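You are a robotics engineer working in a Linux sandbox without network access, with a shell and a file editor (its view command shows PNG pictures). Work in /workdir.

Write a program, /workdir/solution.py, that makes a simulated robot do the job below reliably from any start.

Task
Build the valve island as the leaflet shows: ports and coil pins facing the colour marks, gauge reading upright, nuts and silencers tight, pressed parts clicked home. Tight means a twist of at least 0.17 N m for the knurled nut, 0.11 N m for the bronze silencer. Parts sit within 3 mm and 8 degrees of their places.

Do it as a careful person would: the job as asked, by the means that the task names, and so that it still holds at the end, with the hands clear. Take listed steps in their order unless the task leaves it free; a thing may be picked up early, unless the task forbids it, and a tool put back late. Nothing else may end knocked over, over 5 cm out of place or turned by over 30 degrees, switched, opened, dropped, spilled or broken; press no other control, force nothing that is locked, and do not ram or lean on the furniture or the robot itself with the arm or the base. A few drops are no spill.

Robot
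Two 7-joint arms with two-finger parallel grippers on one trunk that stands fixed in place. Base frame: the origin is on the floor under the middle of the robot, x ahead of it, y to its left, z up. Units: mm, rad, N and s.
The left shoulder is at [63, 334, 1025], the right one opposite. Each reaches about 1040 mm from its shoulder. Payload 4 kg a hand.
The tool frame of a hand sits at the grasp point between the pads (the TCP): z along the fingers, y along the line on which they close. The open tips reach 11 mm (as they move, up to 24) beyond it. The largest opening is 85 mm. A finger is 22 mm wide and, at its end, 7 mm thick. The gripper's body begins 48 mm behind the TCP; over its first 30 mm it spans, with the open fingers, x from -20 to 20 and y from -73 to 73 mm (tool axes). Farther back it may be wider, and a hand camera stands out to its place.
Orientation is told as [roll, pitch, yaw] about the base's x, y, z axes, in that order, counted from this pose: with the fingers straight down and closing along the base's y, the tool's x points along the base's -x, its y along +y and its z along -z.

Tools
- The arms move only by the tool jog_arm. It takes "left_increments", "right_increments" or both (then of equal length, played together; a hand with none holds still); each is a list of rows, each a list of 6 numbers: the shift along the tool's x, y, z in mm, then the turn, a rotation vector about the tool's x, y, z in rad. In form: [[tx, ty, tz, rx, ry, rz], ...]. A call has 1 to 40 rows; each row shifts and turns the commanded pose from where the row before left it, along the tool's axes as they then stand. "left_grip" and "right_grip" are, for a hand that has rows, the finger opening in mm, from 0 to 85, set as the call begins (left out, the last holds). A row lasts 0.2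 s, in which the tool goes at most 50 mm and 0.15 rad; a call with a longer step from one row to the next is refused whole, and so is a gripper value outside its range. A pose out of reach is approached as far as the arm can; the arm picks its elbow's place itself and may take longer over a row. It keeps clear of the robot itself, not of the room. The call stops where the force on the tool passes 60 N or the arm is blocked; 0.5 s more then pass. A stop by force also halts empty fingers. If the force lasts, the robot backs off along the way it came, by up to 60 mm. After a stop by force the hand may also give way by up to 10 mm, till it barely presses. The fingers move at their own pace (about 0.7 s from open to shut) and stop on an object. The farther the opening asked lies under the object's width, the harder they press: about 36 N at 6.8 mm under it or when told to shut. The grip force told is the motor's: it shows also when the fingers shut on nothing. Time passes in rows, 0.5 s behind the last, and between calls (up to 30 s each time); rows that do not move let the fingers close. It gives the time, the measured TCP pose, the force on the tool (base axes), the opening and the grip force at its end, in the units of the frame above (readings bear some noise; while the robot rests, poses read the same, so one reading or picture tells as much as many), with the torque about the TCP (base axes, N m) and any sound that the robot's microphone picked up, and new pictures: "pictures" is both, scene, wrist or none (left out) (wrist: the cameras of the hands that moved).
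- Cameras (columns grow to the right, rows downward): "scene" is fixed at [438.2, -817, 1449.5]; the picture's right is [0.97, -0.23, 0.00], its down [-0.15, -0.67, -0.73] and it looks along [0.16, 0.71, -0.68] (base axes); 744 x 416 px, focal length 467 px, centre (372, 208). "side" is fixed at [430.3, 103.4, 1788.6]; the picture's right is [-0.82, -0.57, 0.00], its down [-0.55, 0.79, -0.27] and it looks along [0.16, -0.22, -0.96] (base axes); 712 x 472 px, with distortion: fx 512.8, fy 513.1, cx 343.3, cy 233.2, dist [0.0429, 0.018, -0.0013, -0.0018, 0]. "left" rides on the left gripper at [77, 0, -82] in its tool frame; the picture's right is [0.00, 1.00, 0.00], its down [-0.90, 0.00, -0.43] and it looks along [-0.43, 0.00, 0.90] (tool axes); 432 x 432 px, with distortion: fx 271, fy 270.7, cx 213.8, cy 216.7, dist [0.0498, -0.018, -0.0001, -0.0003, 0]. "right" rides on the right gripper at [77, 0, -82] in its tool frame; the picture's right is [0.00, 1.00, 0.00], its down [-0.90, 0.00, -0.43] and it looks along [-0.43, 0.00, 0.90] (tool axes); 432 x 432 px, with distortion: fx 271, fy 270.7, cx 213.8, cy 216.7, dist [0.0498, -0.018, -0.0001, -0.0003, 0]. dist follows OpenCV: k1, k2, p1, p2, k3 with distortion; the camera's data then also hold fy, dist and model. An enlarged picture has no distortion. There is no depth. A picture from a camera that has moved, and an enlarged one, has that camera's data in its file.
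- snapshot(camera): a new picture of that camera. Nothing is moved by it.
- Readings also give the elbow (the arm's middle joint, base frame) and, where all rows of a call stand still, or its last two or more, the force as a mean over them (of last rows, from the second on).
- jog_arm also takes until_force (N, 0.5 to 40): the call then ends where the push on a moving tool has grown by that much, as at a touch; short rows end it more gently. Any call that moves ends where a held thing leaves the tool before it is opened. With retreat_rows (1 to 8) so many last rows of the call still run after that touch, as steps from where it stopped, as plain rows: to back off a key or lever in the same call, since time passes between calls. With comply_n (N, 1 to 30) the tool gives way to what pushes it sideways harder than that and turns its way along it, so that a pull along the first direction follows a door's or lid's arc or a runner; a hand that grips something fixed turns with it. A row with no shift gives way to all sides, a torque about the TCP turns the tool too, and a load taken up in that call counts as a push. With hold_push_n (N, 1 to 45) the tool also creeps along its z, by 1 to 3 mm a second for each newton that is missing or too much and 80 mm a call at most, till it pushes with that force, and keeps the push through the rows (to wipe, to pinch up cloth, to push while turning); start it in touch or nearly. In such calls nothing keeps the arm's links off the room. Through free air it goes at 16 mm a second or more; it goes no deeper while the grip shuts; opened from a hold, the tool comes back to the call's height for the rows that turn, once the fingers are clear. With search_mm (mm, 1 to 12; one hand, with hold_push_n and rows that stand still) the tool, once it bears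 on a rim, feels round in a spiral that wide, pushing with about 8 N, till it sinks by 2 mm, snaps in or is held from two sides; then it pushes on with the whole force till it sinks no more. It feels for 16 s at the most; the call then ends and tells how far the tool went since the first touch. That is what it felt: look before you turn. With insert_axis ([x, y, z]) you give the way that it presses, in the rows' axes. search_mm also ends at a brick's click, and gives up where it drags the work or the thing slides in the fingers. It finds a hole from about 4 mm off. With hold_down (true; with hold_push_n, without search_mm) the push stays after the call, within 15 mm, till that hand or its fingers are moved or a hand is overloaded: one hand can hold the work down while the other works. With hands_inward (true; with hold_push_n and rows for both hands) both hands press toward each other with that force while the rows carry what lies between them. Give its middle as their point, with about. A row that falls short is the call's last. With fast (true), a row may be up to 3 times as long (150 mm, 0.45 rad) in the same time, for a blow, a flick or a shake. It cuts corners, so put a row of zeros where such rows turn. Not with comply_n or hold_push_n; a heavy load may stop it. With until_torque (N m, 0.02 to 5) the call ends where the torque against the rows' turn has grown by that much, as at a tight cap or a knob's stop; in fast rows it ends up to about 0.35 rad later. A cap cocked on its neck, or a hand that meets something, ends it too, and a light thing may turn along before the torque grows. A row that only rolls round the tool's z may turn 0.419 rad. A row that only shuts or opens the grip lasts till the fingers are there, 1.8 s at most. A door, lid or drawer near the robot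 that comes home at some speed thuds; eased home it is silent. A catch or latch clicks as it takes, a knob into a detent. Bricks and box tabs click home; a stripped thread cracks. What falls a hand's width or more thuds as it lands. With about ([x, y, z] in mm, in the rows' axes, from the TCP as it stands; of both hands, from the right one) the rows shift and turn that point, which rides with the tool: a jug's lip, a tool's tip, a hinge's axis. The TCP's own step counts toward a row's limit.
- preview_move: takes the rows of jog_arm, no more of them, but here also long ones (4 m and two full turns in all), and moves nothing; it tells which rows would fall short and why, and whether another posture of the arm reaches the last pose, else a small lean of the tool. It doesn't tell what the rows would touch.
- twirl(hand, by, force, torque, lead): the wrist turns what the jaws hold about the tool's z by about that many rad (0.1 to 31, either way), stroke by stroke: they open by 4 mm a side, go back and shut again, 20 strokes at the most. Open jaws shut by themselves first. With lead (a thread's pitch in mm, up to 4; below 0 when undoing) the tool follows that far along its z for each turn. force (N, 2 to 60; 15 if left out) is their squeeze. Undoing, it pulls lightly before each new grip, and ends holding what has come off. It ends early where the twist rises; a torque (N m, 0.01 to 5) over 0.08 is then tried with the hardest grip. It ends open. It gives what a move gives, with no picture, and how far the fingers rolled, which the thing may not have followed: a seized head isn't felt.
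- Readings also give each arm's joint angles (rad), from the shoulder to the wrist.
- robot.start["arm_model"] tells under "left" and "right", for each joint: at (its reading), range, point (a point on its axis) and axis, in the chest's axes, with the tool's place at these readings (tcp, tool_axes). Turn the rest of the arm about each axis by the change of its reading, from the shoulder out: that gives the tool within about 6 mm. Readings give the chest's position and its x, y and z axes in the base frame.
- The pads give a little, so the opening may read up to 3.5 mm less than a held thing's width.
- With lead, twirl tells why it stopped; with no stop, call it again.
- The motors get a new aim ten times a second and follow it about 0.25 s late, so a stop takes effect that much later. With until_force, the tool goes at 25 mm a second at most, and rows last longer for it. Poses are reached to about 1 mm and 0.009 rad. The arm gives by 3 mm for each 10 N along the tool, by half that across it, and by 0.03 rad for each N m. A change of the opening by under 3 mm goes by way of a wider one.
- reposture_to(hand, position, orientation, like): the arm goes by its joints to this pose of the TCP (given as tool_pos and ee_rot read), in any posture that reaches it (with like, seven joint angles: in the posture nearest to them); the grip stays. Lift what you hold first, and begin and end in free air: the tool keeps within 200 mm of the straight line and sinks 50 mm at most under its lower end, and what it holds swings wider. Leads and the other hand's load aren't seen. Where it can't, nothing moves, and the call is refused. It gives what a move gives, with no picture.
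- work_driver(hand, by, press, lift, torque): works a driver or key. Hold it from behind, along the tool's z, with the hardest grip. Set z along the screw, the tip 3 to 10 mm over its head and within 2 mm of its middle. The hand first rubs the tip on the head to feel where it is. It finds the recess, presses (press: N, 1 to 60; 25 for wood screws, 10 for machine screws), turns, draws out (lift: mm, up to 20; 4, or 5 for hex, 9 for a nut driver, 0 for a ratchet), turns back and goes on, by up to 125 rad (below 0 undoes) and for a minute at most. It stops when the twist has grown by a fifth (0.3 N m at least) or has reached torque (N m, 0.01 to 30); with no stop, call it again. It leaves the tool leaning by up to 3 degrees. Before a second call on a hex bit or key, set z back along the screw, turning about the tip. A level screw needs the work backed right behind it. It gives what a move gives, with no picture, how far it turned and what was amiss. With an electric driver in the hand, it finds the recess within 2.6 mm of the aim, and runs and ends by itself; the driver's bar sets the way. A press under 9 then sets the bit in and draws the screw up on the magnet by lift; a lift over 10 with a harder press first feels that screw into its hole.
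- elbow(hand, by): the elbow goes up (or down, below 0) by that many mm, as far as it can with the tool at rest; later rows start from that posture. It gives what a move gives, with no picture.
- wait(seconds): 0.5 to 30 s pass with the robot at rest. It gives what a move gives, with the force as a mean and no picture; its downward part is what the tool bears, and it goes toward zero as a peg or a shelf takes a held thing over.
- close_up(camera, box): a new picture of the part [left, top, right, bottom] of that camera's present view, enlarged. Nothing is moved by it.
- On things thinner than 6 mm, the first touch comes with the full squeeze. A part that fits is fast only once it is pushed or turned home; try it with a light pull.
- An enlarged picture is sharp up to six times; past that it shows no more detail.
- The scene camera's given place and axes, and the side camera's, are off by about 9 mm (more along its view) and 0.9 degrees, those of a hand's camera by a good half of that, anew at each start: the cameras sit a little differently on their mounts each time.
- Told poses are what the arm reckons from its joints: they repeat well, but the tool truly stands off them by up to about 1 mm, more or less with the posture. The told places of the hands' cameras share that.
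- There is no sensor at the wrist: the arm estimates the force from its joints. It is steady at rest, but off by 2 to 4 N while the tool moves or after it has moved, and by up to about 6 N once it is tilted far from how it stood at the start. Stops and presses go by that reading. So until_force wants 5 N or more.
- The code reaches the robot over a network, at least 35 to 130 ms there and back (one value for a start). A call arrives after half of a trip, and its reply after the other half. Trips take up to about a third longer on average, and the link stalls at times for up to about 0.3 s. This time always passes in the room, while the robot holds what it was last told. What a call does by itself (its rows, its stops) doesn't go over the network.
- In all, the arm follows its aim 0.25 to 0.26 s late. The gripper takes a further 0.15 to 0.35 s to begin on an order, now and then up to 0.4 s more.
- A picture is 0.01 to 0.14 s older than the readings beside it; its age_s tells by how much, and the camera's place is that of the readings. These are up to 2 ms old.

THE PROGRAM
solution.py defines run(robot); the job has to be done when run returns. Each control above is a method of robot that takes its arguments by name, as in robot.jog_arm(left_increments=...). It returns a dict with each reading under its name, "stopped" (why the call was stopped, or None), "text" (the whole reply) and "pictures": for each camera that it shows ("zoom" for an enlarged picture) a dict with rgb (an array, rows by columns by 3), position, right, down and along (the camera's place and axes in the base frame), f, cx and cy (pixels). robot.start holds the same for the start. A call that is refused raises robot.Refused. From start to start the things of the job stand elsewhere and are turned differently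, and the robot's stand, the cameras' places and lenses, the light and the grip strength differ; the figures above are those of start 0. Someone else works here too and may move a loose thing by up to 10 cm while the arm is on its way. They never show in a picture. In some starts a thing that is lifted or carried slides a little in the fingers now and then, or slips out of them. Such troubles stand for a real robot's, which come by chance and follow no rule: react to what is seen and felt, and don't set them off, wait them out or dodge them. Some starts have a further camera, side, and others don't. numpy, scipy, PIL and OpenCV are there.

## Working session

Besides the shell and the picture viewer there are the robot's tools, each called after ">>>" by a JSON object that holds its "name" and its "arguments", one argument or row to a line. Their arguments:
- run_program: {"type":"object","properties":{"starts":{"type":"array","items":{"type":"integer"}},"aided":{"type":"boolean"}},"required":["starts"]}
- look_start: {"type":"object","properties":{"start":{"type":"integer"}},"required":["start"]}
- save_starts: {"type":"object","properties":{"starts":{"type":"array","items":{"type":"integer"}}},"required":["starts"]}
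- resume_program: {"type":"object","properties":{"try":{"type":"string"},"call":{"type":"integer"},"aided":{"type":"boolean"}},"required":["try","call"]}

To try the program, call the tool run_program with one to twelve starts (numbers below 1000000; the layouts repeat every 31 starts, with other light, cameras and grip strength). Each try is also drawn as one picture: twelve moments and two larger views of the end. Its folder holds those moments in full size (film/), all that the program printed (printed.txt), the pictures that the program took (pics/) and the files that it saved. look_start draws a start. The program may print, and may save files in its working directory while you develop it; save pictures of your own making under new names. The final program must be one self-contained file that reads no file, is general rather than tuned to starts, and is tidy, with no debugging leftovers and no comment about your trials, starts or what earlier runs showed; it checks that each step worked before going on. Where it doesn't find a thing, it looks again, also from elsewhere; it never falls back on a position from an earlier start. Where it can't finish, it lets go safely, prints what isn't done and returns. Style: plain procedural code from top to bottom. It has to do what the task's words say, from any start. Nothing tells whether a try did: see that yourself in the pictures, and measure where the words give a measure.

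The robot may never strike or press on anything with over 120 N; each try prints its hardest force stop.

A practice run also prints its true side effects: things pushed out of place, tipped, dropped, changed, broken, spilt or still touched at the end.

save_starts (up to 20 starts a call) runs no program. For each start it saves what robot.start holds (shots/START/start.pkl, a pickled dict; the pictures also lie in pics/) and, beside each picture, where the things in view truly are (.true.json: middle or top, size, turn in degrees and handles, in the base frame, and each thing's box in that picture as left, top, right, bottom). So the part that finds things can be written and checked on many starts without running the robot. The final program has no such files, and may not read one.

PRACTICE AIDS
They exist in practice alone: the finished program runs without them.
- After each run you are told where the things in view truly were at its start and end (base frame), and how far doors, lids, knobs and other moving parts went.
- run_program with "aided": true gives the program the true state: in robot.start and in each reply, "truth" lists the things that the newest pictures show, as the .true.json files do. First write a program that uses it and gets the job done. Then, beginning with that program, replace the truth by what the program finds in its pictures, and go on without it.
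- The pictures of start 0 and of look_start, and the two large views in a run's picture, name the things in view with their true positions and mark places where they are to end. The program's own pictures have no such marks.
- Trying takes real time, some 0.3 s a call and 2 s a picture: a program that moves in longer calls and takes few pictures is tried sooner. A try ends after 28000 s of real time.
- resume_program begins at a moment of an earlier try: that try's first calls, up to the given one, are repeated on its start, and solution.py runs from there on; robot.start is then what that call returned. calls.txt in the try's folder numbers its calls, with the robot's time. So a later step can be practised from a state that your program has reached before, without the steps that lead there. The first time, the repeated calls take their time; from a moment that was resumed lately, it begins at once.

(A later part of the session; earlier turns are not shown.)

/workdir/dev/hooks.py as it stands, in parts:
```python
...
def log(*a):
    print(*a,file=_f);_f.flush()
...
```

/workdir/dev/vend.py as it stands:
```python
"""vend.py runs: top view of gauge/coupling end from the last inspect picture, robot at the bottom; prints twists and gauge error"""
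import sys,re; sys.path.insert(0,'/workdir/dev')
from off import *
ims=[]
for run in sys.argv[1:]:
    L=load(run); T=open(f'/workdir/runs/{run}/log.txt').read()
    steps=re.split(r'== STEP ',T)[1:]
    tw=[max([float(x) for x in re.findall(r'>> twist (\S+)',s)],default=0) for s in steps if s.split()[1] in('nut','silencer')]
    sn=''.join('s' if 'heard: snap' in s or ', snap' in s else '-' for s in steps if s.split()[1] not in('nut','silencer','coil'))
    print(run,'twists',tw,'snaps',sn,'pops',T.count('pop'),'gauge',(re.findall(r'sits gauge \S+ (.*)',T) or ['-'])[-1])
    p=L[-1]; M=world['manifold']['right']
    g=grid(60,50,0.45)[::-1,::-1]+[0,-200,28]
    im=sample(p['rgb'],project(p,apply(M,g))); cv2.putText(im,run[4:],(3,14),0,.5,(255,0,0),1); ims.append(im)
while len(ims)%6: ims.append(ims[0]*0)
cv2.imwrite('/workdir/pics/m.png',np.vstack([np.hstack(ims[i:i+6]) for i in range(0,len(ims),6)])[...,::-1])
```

>>> {"name": "run_program", "arguments": {
  "starts": [931,932,933,934,935,936,937,938,939,941,944,945]
}}

```text
start 931: the program ran to its end; ended at 1161 s after 686 calls; force stops 0; side effects: none; picture: runs/063_start931/film.png
truly, at the start (base frame, mm): solenoid coil middle [612.0, 37.0, 755.0], turned -98.0 degrees; solenoid coil middle [659.0, -50.0, 755.0], turned -115.0 degrees; solenoid coil middle [645.0, -239.0, 755.0], turned 14.0 degrees; solenoid coil middle [634.0, 170.0, 755.0], turned 115.0 degrees; red valve middle [654.0, 239.0, 775.0], turned -42.0 degrees; knurled nut middle [683.0, -152.0, 747.0], turned 47.0 degrees; yellow valve middle [835.0, 236.0, 775.0], turned -69.0 degrees; knurled nut middle [558.0, -21.0, 747.0], turned -153.0 degrees; green valve middle [759.0, 365.0, 775.0], turned 33.0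 degrees; knurled nut middle [681.0, 64.0, 747.0], turned -117.0 degrees; blue valve middle [539.0, 131.0, 775.0], turned 18.0 degrees; knurled nut middle [572.0, -266.0, 747.0], turned 166.0 degrees; blanking plate middle [616.0, -123.0, 748.0], turned -150.0 degrees; bronze silencer middle [654.0, -307.0, 762.0], turned 94.0 degrees; bronze silencer middle [622.0, -433.0, 762.0], turned -142.0 degrees; air coupling middle [733.0, -300.0, 766.0], turned -55.0 degrees
truly, at the end (base frame, mm): solenoid coil middle [770.0, 28.0, 819.0], turned -90.0 degrees; solenoid coil middle [770.0, 81.0, 819.0], turned -90.0 degrees; solenoid coil middle [769.0, -26.0, 819.0], turned -90.0 degrees; solenoid coil middle [769.0, -80.0, 819.0], turned -90.0 degrees; red valve middle [764.0, 82.0, 811.0], turned -90.0 degrees; knurled nut middle [776.0, -26.0, 842.0], turned 18.0 degrees; yellow valve middle [764.0, 28.0, 811.0], turned -90.0 degrees; knurled nut middle [776.0, 82.0, 842.0], turned -103.0 degrees; green valve middle [764.0, -26.0, 811.0], turned -90.0 degrees; knurled nut middle [776.0, 28.0, 842.0], turned -88.0 degrees; blue valve middle [764.0, -80.0, 811.0], turned -90.0 degrees; knurled nut middle [776.0, -80.0, 842.0], turned 88.0 degrees; blanking plate middle [768.0, -134.0, 784.0], turned 90.0 degrees; bronze silencer middle [794.0, -188.0, 790.0], turned 94.0 degrees; bronze silencer middle [742.0, -188.0, 790.0], turned -122.0 degrees; air coupling middle [738.0, -246.0, 790.0], turned -105.0 degrees
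The valve island is built.
t 1161 real 1471 cpu 155 ['8coilx2']

start 932: the program ran to its end; ended at 1328 s after 721 calls; force stops 0; side effects: none; picture: runs/063_start932/film.png
truly, at the start (base frame, mm): solenoid coil middle [628.0, 328.0, 755.0], turned -66.0 degrees; solenoid coil middle [471.0, 124.0, 755.0], turned 134.0 degrees; solenoid coil middle [570.0, -61.0, 755.0], turned 44.0 degrees; solenoid coil middle [564.0, 137.0, 755.0], turned -151.0 degrees; red valve middle [490.0, 209.0, 775.0], turned 179.0 degrees; knurled nut middle [451.0, -157.0, 747.0], turned 88.0 degrees; yellow valve middle [672.0, 469.0, 775.0], turned 88.0 degrees; knurled nut middle [568.0, -126.0, 747.0], turned 70.0 degrees; green valve middle [719.0, 280.0, 775.0], turned -22.0 degrees; knurled nut middle [581.0, -435.0, 747.0], turned -49.0 degrees; blue valve middle [531.0, 39.0, 775.0], turned -118.0 degrees; knurled nut middle [734.0, -85.0, 747.0], turned -8.0 degrees; blanking plate middle [546.0, -325.0, 748.0], turned 43.0 degrees; bronze silencer middle [544.0, -127.0, 762.0], turned 175.0 degrees; bronze silencer middle [585.0, -247.0, 762.0], turned 57.0 degrees; air coupling middle [484.0, -430.0, 766.0], turned 57.0 degrees
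truly, at the end (base frame, mm): solenoid coil middle [670.0, 127.0, 819.0], turned -90.0 degrees; solenoid coil middle [670.0, 74.0, 819.0], turned -90.0 degrees; solenoid coil middle [669.0, 20.0, 819.0], turned -91.0 degrees; solenoid coil middle [669.0, 182.0, 819.0], turned -91.0 degrees; red valve middle [664.0, 182.0, 811.0], turned -90.0 degrees; knurled nut middle [676.0, 182.0, 842.0], turned 133.0 degrees; yellow valve middle [664.0, 128.0, 811.0], turned -90.0 degrees; knurled nut middle [676.0, 74.0, 842.0], turned 71.0 degrees; green valve middle [664.0, 74.0, 811.0], turned -90.0 degrees; knurled nut middle [676.0, 20.0, 842.0], turned 131.0 degrees; blue valve middle [664.0, 20.0, 811.0], turned -90.0 degrees; knurled nut middle [676.0, 128.0, 842.0], turned 54.0 degrees; blanking plate middle [668.0, -34.0, 784.0], turned -90.0 degrees; bronze silencer middle [642.0, -88.0, 790.0], turned -163.0 degrees; bronze silencer middle [694.0, -88.0, 790.0], turned 67.0 degrees; air coupling middle [639.0, -145.0, 791.0], turned 66.0 degrees
The valve island is built.
t 1328 real 1772 cpu 270 ['#79 stopped in row 17 (left hand): the held thing left', '1yellow valvex2', '#115 stopped in row 8 (left hand): the held thing left ', '2green valvex3', '#356 stopped in row 31 (right hand): the held thing lef', '10nutx3', '#447 stopped in row 7 (right hand): the held thing left', '11nutx2', '12nutx2']

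start 933: the program ran to its end; ended at 1196 s after 659 calls; force stops 0; side effects: none; picture: runs/063_start933/film.png
truly, at the start (base frame, mm): solenoid coil middle [471.0, -90.0, 755.0], turned -107.0 degrees; solenoid coil middle [547.0, -37.0, 755.0], turned -13.0 degrees; solenoid coil middle [539.0, 236.0, 755.0], turned 115.0 degrees; solenoid coil middle [536.0, -246.0, 755.0], turned -159.0 degrees; red valve middle [637.0, 270.0, 775.0], turned 102.0 degrees; knurled nut middle [620.0, -198.0, 747.0], turned -81.0 degrees; yellow valve middle [791.0, 303.0, 775.0], turned 156.0 degrees; knurled nut middle [566.0, 15.0, 747.0], turned -111.0 degrees; green valve middle [618.0, 450.0, 775.0], turned 120.0 degrees; knurled nut middle [462.0, -200.0, 747.0], turned -62.0 degrees; blue valve middle [494.0, 33.0, 775.0], turned -110.0 degrees; knurled nut middle [574.0, 115.0, 747.0], turned 119.0 degrees; blanking plate middle [534.0, -393.0, 748.0], turned 39.0 degrees; bronze silencer middle [554.0, -180.0, 762.0], turned -23.0 degrees; bronze silencer middle [487.0, -282.0, 762.0], turned 150.0 degrees; air coupling middle [545.0, -131.0, 766.0], turned 131.0 degrees
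truly, at the end (base frame, mm): solenoid coil middle [669.0, 182.0, 819.0], turned -91.0 degrees; solenoid coil middle [670.0, 74.0, 819.0], turned -90.0 degrees; solenoid coil middle [669.0, 128.0, 819.0], turned -90.0 degrees; solenoid coil middle [669.0, 20.0, 819.0], turned -90.0 degrees; red valve middle [664.0, 182.0, 811.0], turned -90.0 degrees; knurled nut middle [676.0, 20.0, 842.0], turned -109.0 degrees; yellow valve middle [664.0, 128.0, 811.0], turned -90.0 degrees; knurled nut middle [676.0, 182.0, 842.0], turned -81.0 degrees; green valve middle [664.0, 74.0, 811.0], turned -90.0 degrees; knurled nut middle [676.0, 74.0, 842.0], turned -81.0 degrees; blue valve middle [664.0, 20.0, 811.0], turned -90.0 degrees; knurled nut middle [676.0, 128.0, 842.0], turned 130.0 degrees; blanking plate middle [668.0, -34.0, 784.0], turned -90.0 degrees; bronze silencer middle [694.0, -88.0, 790.0], turned -23.0 degrees; bronze silencer middle [642.0, -88.0, 790.0], turned 159.0 degrees; air coupling middle [639.0, -145.0, 791.0], turned 123.0 degrees
The valve island is built.
t 1196 real 1536 cpu 211 []

start 934: the program ran to its end; ended at 1141 s after 637 calls; force stops 0; side effects: none; picture: runs/063_start934/film.png
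truly, at the start (base frame, mm): solenoid coil middle [902.0, 262.0, 755.0], turned 163.0 degrees; solenoid coil middle [507.0, 272.0, 755.0], turned 100.0 degrees; solenoid coil middle [581.0, -261.0, 755.0], turned -106.0 degrees; solenoid coil middle [721.0, 222.0, 755.0], turned -140.0 degrees; red valve middle [555.0, 72.0, 775.0], turned 48.0 degrees; knurled nut middle [596.0, -85.0, 747.0], turned 9.0 degrees; yellow valve middle [566.0, 182.0, 775.0], turned 59.0 degrees; knurled nut middle [493.0, -332.0, 747.0], turned -75.0 degrees; green valve middle [609.0, 361.0, 775.0], turned 78.0 degrees; knurled nut middle [861.0, -426.0, 747.0], turned -63.0 degrees; blue valve middle [649.0, 63.0, 775.0], turned 3.0 degrees; knurled nut middle [737.0, -488.0, 747.0], turned -98.0 degrees; blanking plate middle [651.0, -454.0, 748.0], turned 172.0 degrees; bronze silencer middle [564.0, -394.0, 762.0], turned -65.0 degrees; bronze silencer middle [710.0, -239.0, 762.0], turned -110.0 degrees; air coupling middle [530.0, -92.0, 766.0], turned 17.0 degrees
truly, at the end (base frame, mm): solenoid coil middle [720.0, -29.0, 819.0], turned -90.0 degrees; solenoid coil middle [720.0, 78.0, 819.0], turned -90.0 degrees; solenoid coil middle [720.0, 24.0, 819.0], turned -90.0 degrees; solenoid coil middle [720.0, 131.0, 819.0], turned -90.0 degrees; red valve middle [714.0, 132.0, 811.0], turned -90.0 degrees; knurled nut middle [726.0, 132.0, 842.0], turned 71.0 degrees; yellow valve middle [714.0, 78.0, 811.0], turned -90.0 degrees; knurled nut middle [726.0, 78.0, 842.0], turned -84.0 degrees; green valve middle [714.0, 24.0, 811.0], turned -90.0 degrees; knurled nut middle [726.0, -30.0, 842.0], turned -12.0 degrees; blue valve middle [714.0, -30.0, 811.0], turned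 -90.0 degrees; knurled nut middle [726.0, 24.0, 842.0], turned -80.0 degrees; blanking plate middle [718.0, -84.0, 784.0], turned 90.0 degrees; bronze silencer middle [744.0, -138.0, 790.0], turned -64.0 degrees; bronze silencer middle [692.0, -138.0, 790.0], turned -130.0 degrees; air coupling middle [689.0, -195.0, 791.0], turned -12.0 degrees
The valve island is built.
t 1141 real 1375 cpu 156 ['8coilx2']

start 935: the program ran to its end; ended at 1171 s after 649 calls; force stops 0; side effects: none; picture: runs/063_start935/film.png
truly, at the start (base frame, mm): solenoid coil middle [566.0, 29.0, 755.0], turned 86.0 degrees; solenoid coil middle [747.0, 216.0, 755.0], turned 129.0 degrees; solenoid coil middle [598.0, 273.0, 755.0], turned 16.0 degrees; solenoid coil middle [624.0, 78.0, 755.0], turned 169.0 degrees; red valve middle [666.0, 384.0, 775.0], turned -27.0 degrees; knurled nut middle [641.0, -107.0, 747.0], turned 65.0 degrees; yellow valve middle [534.0, 423.0, 775.0], turned -88.0 degrees; knurled nut middle [553.0, -192.0, 747.0], turned 174.0 degrees; green valve middle [534.0, 237.0, 775.0], turned 157.0 degrees; knurled nut middle [538.0, -86.0, 747.0], turned 141.0 degrees; blue valve middle [634.0, 198.0, 775.0], turned -158.0 degrees; knurled nut middle [894.0, -287.0, 747.0], turned -116.0 degrees; blanking plate middle [521.0, -284.0, 748.0], turned 3.0 degrees; bronze silencer middle [624.0, -313.0, 762.0], turned 98.0 degrees; bronze silencer middle [785.0, -86.0, 762.0], turned -173.0 degrees; air coupling middle [617.0, -243.0, 766.0], turned 24.0 degrees
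truly, at the end (base frame, mm): solenoid coil middle [720.0, 24.0, 819.0], turned -90.0 degrees; solenoid coil middle [720.0, -30.0, 819.0], turned -91.0 degrees; solenoid coil middle [719.0, 78.0, 819.0], turned -90.0 degrees; solenoid coil middle [720.0, 132.0, 819.0], turned -90.0 degrees; red valve middle [714.0, 132.0, 811.0], turned -90.0 degrees; knurled nut middle [726.0, 24.0, 842.0], turned 84.0 degrees; yellow valve middle [714.0, 78.0, 811.0], turned -90.0 degrees; knurled nut middle [726.0, 78.0, 842.0], turned -156.0 degrees; green valve middle [714.0, 24.0, 811.0], turned -90.0 degrees; knurled nut middle [726.0, 132.0, 842.0], turned -176.0 degrees; blue valve middle [714.0, -30.0, 811.0], turned -90.0 degrees; knurled nut middle [726.0, -30.0, 842.0], turned -98.0 degrees; blanking plate middle [718.0, -84.0, 784.0], turned -90.0 degrees; bronze silencer middle [744.0, -138.0, 790.0], turned 98.0 degrees; bronze silencer middle [692.0, -138.0, 790.0], turned -83.0 degrees; air coupling middle [689.0, -195.0, 790.0], turned 14.0 degrees
The valve island is built.
t 1171 real 1420 cpu 168 ['8coilx2', '14silencerx2', '15gaugex2']

start 936: the program ran to its end; ended at 1143 s after 671 calls; force stops 0; side effects: none; picture: runs/063_start936/film.png
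truly, at the start (base frame, mm): solenoid coil middle [626.0, -12.0, 755.0], turned -111.0 degrees; solenoid coil middle [509.0, 71.0, 755.0], turned 153.0 degrees; solenoid coil middle [544.0, -131.0, 755.0], turned -137.0 degrees; solenoid coil middle [645.0, -156.0, 755.0], turned 64.0 degrees; red valve middle [774.0, 243.0, 775.0], turned 145.0 degrees; knurled nut middle [574.0, 114.0, 747.0], turned -105.0 degrees; yellow valve middle [573.0, 414.0, 775.0], turned -170.0 degrees; knurled nut middle [577.0, -238.0, 747.0], turned 28.0 degrees; green valve middle [835.0, 400.0, 775.0], turned 69.0 degrees; knurled nut middle [786.0, -190.0, 747.0], turned -167.0 degrees; blue valve middle [627.0, 314.0, 775.0], turned 20.0 degrees; knurled nut middle [539.0, -288.0, 747.0], turned 157.0 degrees; blanking plate middle [555.0, -360.0, 748.0], turned -108.0 degrees; bronze silencer middle [628.0, -257.0, 762.0], turned -113.0 degrees; bronze silencer middle [644.0, -331.0, 762.0], turned 0.0 degrees; air coupling middle [643.0, 55.0, 766.0], turned 165.0 degrees
truly, at the end (base frame, mm): solenoid coil middle [719.0, 132.0, 819.0], turned -90.0 degrees; solenoid coil middle [720.0, 78.0, 819.0], turned -91.0 degrees; solenoid coil middle [720.0, 24.0, 819.0], turned -90.0 degrees; solenoid coil middle [720.0, -30.0, 819.0], turned -91.0 degrees; red valve middle [714.0, 132.0, 811.0], turned -91.0 degrees; knurled nut middle [726.0, 132.0, 842.0], turned -61.0 degrees; yellow valve middle [714.0, 78.0, 811.0], turned -90.0 degrees; knurled nut middle [726.0, 78.0, 842.0], turned 62.0 degrees; green valve middle [714.0, 24.0, 811.0], turned -90.0 degrees; knurled nut middle [726.0, -30.0, 842.0], turned -116.0 degrees; blue valve middle [714.0, -30.0, 811.0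], turned -90.0 degrees; knurled nut middle [726.0, 24.0, 842.0], turned 146.0 degrees; blanking plate middle [718.0, -84.0, 784.0], turned -90.0 degrees; bronze silencer middle [692.0, -138.0, 790.0], turned -93.0 degrees; bronze silencer middle [744.0, -138.0, 790.0], turned 0.0 degrees; air coupling middle [689.0, -195.0, 790.0], turned -167.0 degrees
The valve island is built.
t 1143 real 1406 cpu 180 ['12nutx2', '15gaugex2']

start 937: the program ran to its end; ended at 1142 s after 664 calls; force stops 0; side effects: none; picture: runs/063_start937/film.png
truly, at the start (base frame, mm): solenoid coil middle [505.0, -105.0, 755.0], turned 141.0 degrees; solenoid coil middle [605.0, 73.0, 755.0], turned -90.0 degrees; solenoid coil middle [513.0, -202.0, 755.0], turned -173.0 degrees; solenoid coil middle [572.0, 220.0, 755.0], turned 34.0 degrees; red valve middle [630.0, 338.0, 775.0], turned 26.0 degrees; knurled nut middle [535.0, 54.0, 747.0], turned -163.0 degrees; yellow valve middle [622.0, 154.0, 775.0], turned 72.0 degrees; knurled nut middle [613.0, -295.0, 747.0], turned 100.0 degrees; green valve middle [750.0, 260.0, 775.0], turned -16.0 degrees; knurled nut middle [631.0, -89.0, 747.0], turned 140.0 degrees; blue valve middle [589.0, 1.0, 775.0], turned -98.0 degrees; knurled nut middle [621.0, -192.0, 747.0], turned 98.0 degrees; blanking plate middle [537.0, -519.0, 748.0], turned 32.0 degrees; bronze silencer middle [593.0, -148.0, 762.0], turned -53.0 degrees; bronze silencer middle [749.0, -530.0, 762.0], turned -158.0 degrees; air coupling middle [910.0, -274.0, 766.0], turned -84.0 degrees
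truly, at the end (base frame, mm): solenoid coil middle [719.0, -80.0, 819.0], turned -90.0 degrees; solenoid coil middle [719.0, 82.0, 819.0], turned -90.0 degrees; solenoid coil middle [719.0, 28.0, 819.0], turned -90.0 degrees; solenoid coil middle [719.0, -26.0, 819.0], turned -90.0 degrees; red valve middle [714.0, 82.0, 811.0], turned -90.0 degrees; knurled nut middle [726.0, 82.0, 842.0], turned -111.0 degrees; yellow valve middle [714.0, 28.0, 811.0], turned -90.0 degrees; knurled nut middle [726.0, -80.0, 842.0], turned 82.0 degrees; green valve middle [714.0, -26.0, 811.0], turned -89.0 degrees; knurled nut middle [726.0, 28.0, 842.0], turned 152.0 degrees; blue valve middle [714.0, -80.0, 811.0], turned -90.0 degrees; knurled nut middle [726.0, -26.0, 842.0], turned 90.0 degrees; blanking plate middle [718.0, -134.0, 784.0], turned 90.0 degrees; bronze silencer middle [744.0, -188.0, 790.0], turned -63.0 degrees; bronze silencer middle [692.0, -188.0, 790.0], turned -88.0 degrees; air coupling middle [689.0, -245.0, 790.0], turned -65.0 degrees
The valve island is built.
t 1142 real 1558 cpu 207 ['5coilx2']

start 938: the program ran to its end; ended at 1169 s after 622 calls; force stops 0; side effects: none; picture: runs/063_start938/film.png
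truly, at the start (base frame, mm): solenoid coil middle [510.0, 254.0, 755.0], turned 151.0 degrees; solenoid coil middle [656.0, 341.0, 755.0], turned -95.0 degrees; solenoid coil middle [599.0, -70.0, 755.0], turned -129.0 degrees; solenoid coil middle [578.0, -128.0, 755.0], turned -14.0 degrees; red valve middle [617.0, -9.0, 775.0], turned 108.0 degrees; knurled nut middle [572.0, -349.0, 747.0], turned 91.0 degrees; yellow valve middle [657.0, 229.0, 775.0], turned -1.0 degrees; knurled nut middle [505.0, -329.0, 747.0], turned 119.0 degrees; green valve middle [787.0, 180.0, 775.0], turned 163.0 degrees; knurled nut middle [672.0, -562.0, 747.0], turned 163.0 degrees; blue valve middle [557.0, 69.0, 775.0], turned 36.0 degrees; knurled nut middle [625.0, -149.0, 747.0], turned 87.0 degrees; blanking plate middle [792.0, -559.0, 748.0], turned -148.0 degrees; bronze silencer middle [847.0, -473.0, 762.0], turned 153.0 degrees; bronze silencer middle [740.0, -299.0, 751.0], turned 14.0 degrees; air coupling middle [608.0, -200.0, 751.0], turned -100.0 degrees
truly, at the end (base frame, mm): solenoid coil middle [719.0, -80.0, 819.0], turned -91.0 degrees; solenoid coil middle [719.0, 28.0, 819.0], turned -91.0 degrees; solenoid coil middle [719.0, 82.0, 819.0], turned -90.0 degrees; solenoid coil middle [719.0, -26.0, 819.0], turned -90.0 degrees; red valve middle [714.0, 82.0, 811.0], turned -90.0 degrees; knurled nut middle [726.0, -80.0, 842.0], turned 69.0 degrees; yellow valve middle [714.0, 28.0, 811.0], turned -90.0 degrees; knurled nut middle [726.0, 28.0, 842.0], turned 96.0 degrees; green valve middle [714.0, -26.0, 811.0], turned -90.0 degrees; knurled nut middle [726.0, -26.0, 842.0], turned -166.0 degrees; blue valve middle [714.0, -80.0, 811.0],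 turned -90.0 degrees; knurled nut middle [726.0, 82.0, 842.0], turned 115.0 degrees; blanking plate middle [718.0, -134.0, 784.0], turned -90.0 degrees; bronze silencer middle [744.0, -188.0, 790.0], turned -134.0 degrees; bronze silencer middle [692.0, -188.0, 790.0], turned -70.0 degrees; air coupling middle [688.0, -246.0, 790.0], turned 77.0 degrees
The valve island is built.
t 1169 real 1578 cpu 213 ['13silencerx2', '14silencerx2']

start 939: the program ran to its end; ended at 1059 s after 562 calls; force stops 0; side effects: none; picture: runs/063_start939/film.png
truly, at the start (base frame, mm): solenoid coil middle [487.0, 54.0, 755.0], turned -73.0 degrees; solenoid coil middle [436.0, 307.0, 755.0], turned 13.0 degrees; solenoid coil middle [515.0, -128.0, 755.0], turned 73.0 degrees; solenoid coil middle [400.0, 95.0, 755.0], turned 71.0 degrees; red valve middle [708.0, 407.0, 775.0], turned 45.0 degrees; knurled nut middle [471.0, 230.0, 747.0], turned -174.0 degrees; yellow valve middle [674.0, 282.0, 775.0], turned 11.0 degrees; knurled nut middle [476.0, -336.0, 747.0], turned 122.0 degrees; green valve middle [543.0, 270.0, 775.0], turned -46.0 degrees; knurled nut middle [688.0, -178.0, 747.0], turned -171.0 degrees; blue valve middle [523.0, 161.0, 775.0], turned -20.0 degrees; knurled nut middle [486.0, 1.0, 747.0], turned 156.0 degrees; blanking plate middle [415.0, -79.0, 748.0], turned -108.0 degrees; bronze silencer middle [541.0, -432.0, 762.0], turned 32.0 degrees; bronze silencer middle [488.0, -81.0, 762.0], turned -13.0 degrees; air coupling middle [543.0, -194.0, 766.0], turned -141.0 degrees
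truly, at the end (base frame, mm): solenoid coil middle [620.0, 132.0, 819.0], turned -91.0 degrees; solenoid coil middle [619.0, -30.0, 819.0], turned -91.0 degrees; solenoid coil middle [619.0, 24.0, 819.0], turned -91.0 degrees; solenoid coil middle [620.0, 78.0, 819.0], turned -91.0 degrees; red valve middle [614.0, 132.0, 811.0], turned -90.0 degrees; knurled nut middle [626.0, -30.0, 842.0], turned 172.0 degrees; yellow valve middle [614.0, 78.0, 811.0], turned -91.0 degrees; knurled nut middle [626.0, 78.0, 842.0], turned 113.0 degrees; green valve middle [614.0, 24.0, 811.0], turned -90.0 degrees; knurled nut middle [626.0, 24.0, 842.0], turned 163.0 degrees; blue valve middle [614.0, -30.0, 811.0], turned -90.0 degrees; knurled nut middle [626.0, 132.0, 842.0], turned -179.0 degrees; blanking plate middle [618.0, -84.0, 784.0], turned 90.0 degrees; bronze silencer middle [644.0, -138.0, 790.0], turned 72.0 degrees; bronze silencer middle [592.0, -138.0, 790.0], turned -2.0 degrees; air coupling middle [588.0, -196.0, 790.0], turned -102.0 degrees
The valve island is built.
t 1059 real 1338 cpu 201 ['10nutx2']

start 941: the program ran to its end; ended at 1282 s after 672 calls; force stops 0; side effects: none; picture: runs/063_start941/film.png
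truly, at the start (base frame, mm): solenoid coil middle [583.0, 86.0, 755.0], turned 58.0 degrees; solenoid coil middle [608.0, 157.0, 755.0], turned -62.0 degrees; solenoid coil middle [462.0, 174.0, 755.0], turned 171.0 degrees; solenoid coil middle [668.0, 167.0, 755.0], turned 42.0 degrees; red valve middle [535.0, 270.0, 775.0], turned -104.0 degrees; knurled nut middle [557.0, -324.0, 747.0], turned 165.0 degrees; yellow valve middle [723.0, 308.0, 775.0], turned -127.0 degrees; knurled nut middle [570.0, -271.0, 747.0], turned -10.0 degrees; green valve middle [756.0, 230.0, 775.0], turned 89.0 degrees; knurled nut middle [698.0, -527.0, 747.0], turned -18.0 degrees; blue valve middle [501.0, 353.0, 775.0], turned 162.0 degrees; knurled nut middle [787.0, -502.0, 747.0], turned 116.0 degrees; blanking plate middle [481.0, -110.0, 748.0], turned -139.0 degrees; bronze silencer middle [455.0, -178.0, 762.0], turned 123.0 degrees; bronze silencer middle [454.0, -334.0, 762.0], turned 99.0 degrees; air coupling middle [694.0, -322.0, 766.0], turned 150.0 degrees
truly, at the end (base frame, mm): solenoid coil middle [670.0, -26.0, 819.0], turned -90.0 degrees; solenoid coil middle [670.0, 28.0, 819.0], turned -90.0 degrees; solenoid coil middle [670.0, 82.0, 819.0], turned -91.0 degrees; solenoid coil middle [669.0, -80.0, 819.0], turned -90.0 degrees; red valve middle [664.0, 82.0, 811.0], turned -89.0 degrees; knurled nut middle [676.0, -80.0, 842.0], turned 60.0 degrees; yellow valve middle [664.0, 28.0, 811.0], turned -90.0 degrees; knurled nut middle [676.0, 82.0, 842.0], turned -23.0 degrees; green valve middle [664.0, -26.0, 811.0], turned -90.0 degrees; knurled nut middle [676.0, 28.0, 842.0], turned 1.0 degrees; blue valve middle [664.0, -80.0, 811.0], turned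 -90.0 degrees; knurled nut middle [676.0, -26.0, 842.0], turned 159.0 degrees; blanking plate middle [668.0, -134.0, 784.0], turned 90.0 degrees; bronze silencer middle [694.0, -188.0, 790.0], turned 113.0 degrees; bronze silencer middle [642.0, -188.0, 790.0], turned 119.0 degrees; air coupling middle [638.0, -246.0, 790.0], turned 160.0 degrees
The valve island is built.
t 1282 real 1755 cpu 294 ['#58 stopped in row 8 (left hand): the held thing left ', '0red valvex2', '2green valvex2', '8coilx2', '#384 stopped in row 12 (right hand): the held thing lef', '11nutx2', '#459 stopped in row 27 (left hand): the held thing left', '#475 stopped in row 8 (right hand): the held thing left', '#489 stopped in row 16 (right hand): the held thing lef', '#503 stopped in row 15 (right hand): the held thing lef', '12nutx6']

start 944: the program ran to its end; ended at 1254 s after 697 calls; force stops 0; side effects: none; picture: runs/063_start944/film.png
truly, at the start (base frame, mm): solenoid coil middle [628.0, 56.0, 755.0], turned 78.0 degrees; solenoid coil middle [532.0, -360.0, 755.0], turned 0.0 degrees; solenoid coil middle [584.0, -296.0, 755.0], turned 180.0 degrees; solenoid coil middle [499.0, 58.0, 755.0], turned -166.0 degrees; red valve middle [603.0, 131.0, 775.0], turned 75.0 degrees; knurled nut middle [544.0, -309.0, 747.0], turned 4.0 degrees; yellow valve middle [596.0, 248.0, 775.0], turned -67.0 degrees; knurled nut middle [556.0, -545.0, 747.0], turned 149.0 degrees; green valve middle [772.0, 324.0, 775.0], turned 131.0 degrees; knurled nut middle [582.0, -48.0, 747.0], turned -95.0 degrees; blue valve middle [807.0, 163.0, 775.0], turned -77.0 degrees; knurled nut middle [554.0, -446.0, 747.0], turned 80.0 degrees; blanking plate middle [638.0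, -394.0, 748.0], turned -58.0 degrees; bronze silencer middle [640.0, -203.0, 762.0], turned -24.0 degrees; bronze silencer middle [609.0, -553.0, 762.0], turned -93.0 degrees; air coupling middle [890.0, -380.0, 751.0], turned -85.0 degrees
truly, at the end (base frame, mm): solenoid coil middle [720.0, -130.0, 819.0], turned -90.0 degrees; solenoid coil middle [719.0, -22.0, 819.0], turned -90.0 degrees; solenoid coil middle [719.0, -76.0, 819.0], turned -90.0 degrees; solenoid coil middle [720.0, 33.0, 819.0], turned -90.0 degrees; red valve middle [714.0, 32.0, 811.0], turned -90.0 degrees; knurled nut middle [726.0, -22.0, 842.0], turned -4.0 degrees; yellow valve middle [714.0, -22.0, 811.0], turned -90.0 degrees; knurled nut middle [726.0, -130.0, 842.0], turned 151.0 degrees; green valve middle [714.0, -76.0, 811.0], turned -90.0 degrees; knurled nut middle [726.0, 32.0, 842.0], turned -61.0 degrees; blue valve middle [714.0, -130.0, 811.0], turned -90.0 degrees; knurled nut middle [726.0, -76.0, 842.0], turned 73.0 degrees; blanking plate middle [718.0, -184.0, 784.0], turned -90.0 degrees; bronze silencer middle [692.0, -238.0, 790.0], turned 5.0 degrees; bronze silencer middle [744.0, -238.0, 790.0], turned -53.0 degrees; air coupling middle [688.0, -296.0, 790.0], turned 66.0 degrees
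The valve island is built.
t 1254 real 1673 cpu 258 ['2green valvex2', '7coilx2', '#273 stopped in row 9 (right hand): the held thing left', '8coilx3']

start 945: the program ran to its end; ended at 1153 s after 607 calls; force stops 0; side effects: none; picture: runs/063_start945/film.png
truly, at the start (base frame, mm): solenoid coil middle [671.0, 290.0, 755.0], turned 63.0 degrees; solenoid coil middle [691.0, 360.0, 755.0], turned 151.0 degrees; solenoid coil middle [528.0, -12.0, 755.0], turned -144.0 degrees; solenoid coil middle [490.0, -104.0, 755.0], turned 59.0 degrees; red valve middle [436.0, 206.0, 775.0], turned 175.0 degrees; knurled nut middle [718.0, -203.0, 747.0], turned -135.0 degrees; yellow valve middle [772.0, 334.0, 775.0], turned 100.0 degrees; knurled nut middle [448.0, -201.0, 747.0], turned -179.0 degrees; green valve middle [444.0, 128.0, 775.0], turned 92.0 degrees; knurled nut middle [409.0, -87.0, 747.0], turned 59.0 degrees; blue valve middle [617.0, 354.0, 775.0], turned 63.0 degrees; knurled nut middle [802.0, -380.0, 747.0], turned -105.0 degrees; blanking plate middle [421.0, -305.0, 748.0], turned -175.0 degrees; bronze silencer middle [583.0, -376.0, 762.0], turned -52.0 degrees; bronze silencer middle [667.0, -197.0, 762.0], turned -29.0 degrees; air coupling middle [701.0, -112.0, 764.0], turned 11.0 degrees
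truly, at the end (base frame, mm): solenoid coil middle [620.0, 20.0, 819.0], turned -91.0 degrees; solenoid coil middle [619.0, 128.0, 819.0], turned -90.0 degrees; solenoid coil middle [619.0, 182.0, 819.0], turned -91.0 degrees; solenoid coil middle [620.0, 74.0, 819.0], turned -90.0 degrees; red valve middle [614.0, 182.0, 811.0], turned -90.0 degrees; knurled nut middle [626.0, 20.0, 842.0], turned -169.0 degrees; yellow valve middle [614.0, 128.0, 811.0], turned -91.0 degrees; knurled nut middle [626.0, 128.0, 842.0], turned 171.0 degrees; green valve middle [614.0, 74.0, 811.0], turned -90.0 degrees; knurled nut middle [626.0, 182.0, 842.0], turned 103.0 degrees; blue valve middle [614.0, 20.0, 811.0], turned -90.0 degrees; knurled nut middle [626.0, 74.0, 842.0], turned -61.0 degrees; blanking plate middle [618.0, -34.0, 784.0], turned 90.0 degrees; bronze silencer middle [644.0, -88.0, 790.0], turned -52.0 degrees; bronze silencer middle [592.0, -88.0, 790.0], turned -40.0 degrees; air coupling middle [589.0, -146.0, 790.0], turned -21.0 degrees
The valve island is built.
t 1153 real 1485 cpu 196 ['8coilx2']
```

```bash
cd /workdir; rm -rf src_063; cp -r src src_063; python3 dev/vend.py $(cd runs; ls -d 063_*) | cut -c1-170; grep -c "heard: pop" runs/063_*/log.txt | tr '\n' ' '; grep -h ">> bear" runs/063_*/log.txt | awk '{print $3, int($5/5)*5}' | sort | uniq -c
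```

```text
063_start931 twists [0.36, 0.23, 0.29, 0.31, 0.47, 0.42] snaps sssssss pops 0 gauge [-0.27 -0.08  0.66] [-0.41 -0.12 -1.  ]
063_start932 twists [0.31, 0.55, 0.28, 0.37, 0.85, 0.33] snaps sssssss pops 0 gauge [ 0.25 -0.4   1.75] [-1.04 -0.67  1.  ]
063_start933 twists [0.34, 0.3, 0.5, 0.29, 0.42, 0.36] snaps sssssss pops 0 gauge [ 0.41 -0.27  1.15] [-0.53 -0.56 -0.  ]
063_start934 twists [0.22, 0.21, 0.28, 0.26, 0.39, 0.26] snaps sssssss pops 0 gauge [ 0.09 -0.17  1.  ] [-0.65 -0.26  0.  ]
063_start935 twists [0.27, 0.35, 0.34, 0.31, 0.61, 0.48] snaps sssssss pops 0 gauge [ 0.22 -0.16  1.3 ] [-0.8  -0.55 -1.  ]
063_start936 twists [0.26, 0.26, 0.29, 0.3, 0.27, 0.19] snaps sssssss pops 0 gauge [ 0.45 -0.3   1.45] [-1.15 -0.86  1.  ]
063_start937 twists [0.21, 0.33, 0.3, 0.26, 0.49, 0.14] snaps sssssss pops 0 gauge [ 0.01 -0.11  0.88] [-0.57 -0.3  -1.  ]
063_start938 twists [0.33, 0.3, 0.34, 0.37, 0.49, 0.34] snaps sssssss pops 0 gauge [-0.09 -0.37  1.19] [-0.74 -0.34  1.  ]
063_start939 twists [0.46, 0.45, 0.37, 0.43, 0.6, 0.62] snaps sssssss pops 0 gauge [-0.06 -0.11  1.36] [-0.88 -0.42 -0.  ]
063_start941 twists [0.39, 0.23, 0.43, 0.24, 0.54, 0.17] snaps sssssss pops 0 gauge [-0.04 -0.2   1.68] [-1.13 -0.77  0.  ]
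063_start944 twists [0.33, 0.24, 0.31, 0.26, 0.46, 0.31] snaps sssssss pops 0 gauge [ 1.55 -0.62  1.05] [-0.78 -0.43 -0.  ]
063_start945 twists [0.3, 0.27, 0.45, 0.34, 0.62, 0.64] snaps sssssss pops 0 gauge [0.91 0.62 1.58] [-0.61 -0.2   1.  ]
runs/063_start931/log.txt:0 runs/063_start932/log.txt:0 runs/063_start933/log.txt:0 runs/063_start934/log.txt:0 runs/063_start935/log.txt:0 runs/063_start936/log.txt:0 runs/063_start937/log.txt:0 runs/063_start938/log.txt:0 runs/063_start939/log.txt:0 runs/063_start941/log.txt:0 runs/063_start944/log.txt:0 runs/063_start945/log.txt:0       1 False 10
      2 True 0
     16 True 10
      7 True 15
      1 True 20
     58 True 5
```

View /workdir/pics/m.png

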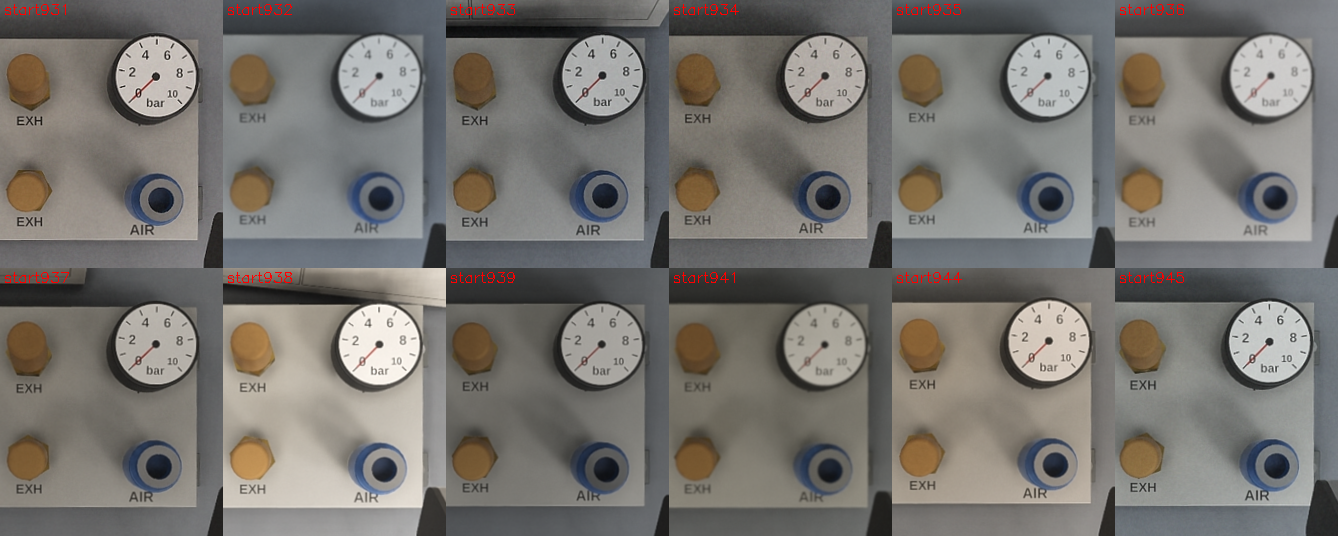

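```bash
cd /workdir && for s in 937 941; do grep -B9 ">> twist" runs/063_start$s/log.txt | tail -10 | cut -c1-150 | sed 's/fit_load\/screw_home\///'; done; python3 - <<'E'
import glob,re
import numpy as np
# noise of the relief measure: strokes that ended without a climb (part still turning freely), and first-climb twists
pat=re.compile(r'#(\d+) (\S+) (\{.*?\}) t [\d.]+ \[([-\d., ]+)\] \S+ F \[([-\d., ]+)\] M (\S+) w (\S+) (\S+)')
free=[];first={'nut':[],'silencer':[]};seq={'nut':[],'silencer':[]}
for f in sorted(glob.glob('/workdir/runs/0[3-6]*_start*/log.txt')):
    prev=None;k=None;cur=None
    for l in open(f):
        if l.startswith('== STEP'):
            k=l.split()[3];cur=[]
            if k in seq: seq[k].append(cur)
        if l.startswith('>> twist') and cur is not None: cur.append(float(l.split()[2]))
        if l.startswith('>> climb'): prev=None
        m=pat.search(l)
        if m:
            if prev and prev[2].endswith('tighten_once') and m[2].endswith('set_fingers'): free.append(float(prev[6])-float(m[6]))
            prev=m
print(len(free),np.percentile(free,[2,16,50,84,98]))
for k in seq:
    S=[s for s in seq[k] if s];print(k,len(S),'final pct',np.percentile([max(s) for s in S],[0,2,10,50,90,100]),'n climbs',np.bincount([len(s) for s in S]));print([s for s in S if len(s)>1][:25])
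E
```

```text
  #589 screw_home/roll_down/set_fingers {'right': 1, 'right_grip': 33.0} t 1040.8 [689.7, -189.4, 818.8] 40/16 F [-0.1, 2.0, -0.2] M -0.11 w 33.2 0.0 
  #590 screw_home/tighten_once/move {'right': 8} t 1043.0 [691.4, -190.7, 803.8] 76/16 F [0.3, 2.8, 0.4] M 0.17 w 33.2 0.2 q [-0.3  1.3 -1.2  1.1  1. 
  #591 screw_home/tighten_once/set_fingers {'right': 1, 'right_grip': 0.0} t 1044.2 [691.4, -190.7, 803.8] 76/16 F [1.1, 2.4, 0.3] M 0.06 w 20.8 21.6 
  #592 tighten_once {'right': 2} t 1045.2 [691.1, -190.8, 803.8] 70/16 F [-0.8, 0.7, 1.0] M 0.18 w 20.0 21.5 q [-0.3  1.2 -1.2  1.
  #593 tighten_once {'right': 2} t 1046.1 [690.6, -190.7, 803.8] 64/16 F [-0.6, 1.5, -1.2] M 0.08 w 20.0 21.0 q [-0.4  1.2 -1.2  1
  #594 tighten_once {'right': 2} t 1047.1 [690.4, -190.2, 803.7] 59/16 F [1.2, 1.1, -0.4] M 0.54 w 20.4 22.0 q [-0.3  1.2 -1.1  1.
  #595 tighten_once {'right': 2} t 1048.0 [690.4, -190.0, 803.6] 53/16 F [0.3, 1.1, -0.9] M 0.26 w 21.6 22.2 q [-0.3  1.2 -1.1  1.
>> climb 20.0 21.6
  #596 screw_home/tighten_once/set_fingers {'right': 1, 'right_grip': 33.0} t 1049.2 [690.5, -189.9, 803.6] 52/16 F [0.4, 1.6, 1.3] M 0.12 w 33.2 0.0 
>> twist 0.14
  #601 roll_down {'right': 36, 'right_grip': 21.0} t 1178.6 [638.7, -190.4, 817.5] 40/16 F [0.7, -0.7, 0.5] M 0.14 w 20.8 0.1 q [-
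  #602 roll_down {'right': 8, 'right_grip': 21.0} t 1180.8 [639.2, -191.2, 818.0] 40/16 F [0.9, -1.3, 1.0] M 0.37 w 20.8 0.0 q [-0
  #603 screw_home/roll_down/set_fingers {'right': 1, 'right_grip': 33.0} t 1182.0 [639.2, -191.3, 818.1] 40/16 F [1.0, -1.4, 1.0] M 0.37 w 32.8 0.1 q 
  #604 screw_home/tighten_once/move {'right': 8} t 1184.4 [641.9, -190.5, 804.1] 76/16 F [0.8, -0.4, 2.8] M 0.09 w 32.8 0.1 q [-0.4  1.2 -1.1  1.4  0.
  #605 screw_home/tighten_once/set_fingers {'right': 1, 'right_grip': 0.0} t 1185.8 [641.7, -190.2, 804.3] 76/16 F [-2.1, -0.3, 1.9] M 0.05 w 22.0 43.
  #606 tighten_once {'right': 2} t 1186.9 [641.7, -189.8, 804.1] 71/16 F [-2.2, -0.4, 2.1] M 0.48 w 22.4 44.2 q [-0.4  1.2 -1.1  1
  #607 tighten_once {'right': 2} t 1187.9 [641.2, -190.3, 804.1] 65/16 F [-2.9, 0.4, 1.8] M 0.29 w 22.8 44.1 q [-0.4  1.1 -1.1  1.
>> climb 22.0 22.8
  #608 screw_home/tighten_once/set_fingers {'right': 1, 'right_grip': 33.0} t 1189.4 [642.1, -190.3, 804.1] 64/16 F [0.3, -0.7, 2.0] M 0.11 w 33.2 0.0
>> twist 0.17
222 [-0.2158 -0.0564  0.06    0.2064  0.4174]
nut 255 final pct [0.19 0.21 0.23 0.32 0.5  0.78] n climbs [  0 198  39   7   6   3   1   1]
[[0.14, 0.27], [-0.03, 0.31], [0.12, 0.28], [0.2, 0.22], [0.13, 0.24], [0.2, 0.19, 0.18, 0.23], [0.18, 0.32], [0.2, 0.21], [0.2, 0.23], [0.17, 0.23], [0.17, 0.3], [0.11, 0.11, 0.16, 0.06, 0.21], [0.17, 0.06, 0.19, 0.04, 0.21], [0.1, 0.25], [0.18, 0.07, 0.22], [0.13, 0.27], [0.17, 0.35], [0.14, 0.19, 0.45], [0.17, 0.23], [0.18, 0.24], [0.19, 0.12, 0.32], [0.11, 0.35], [0.12, 0.19, 0.06, 0.32], [0.07, 0.3], [0.18, 0.32]]
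silencer 127 final pct [0.14  0.19  0.276 0.43  0.64  0.85 ] n climbs [  0 127]
[]
```

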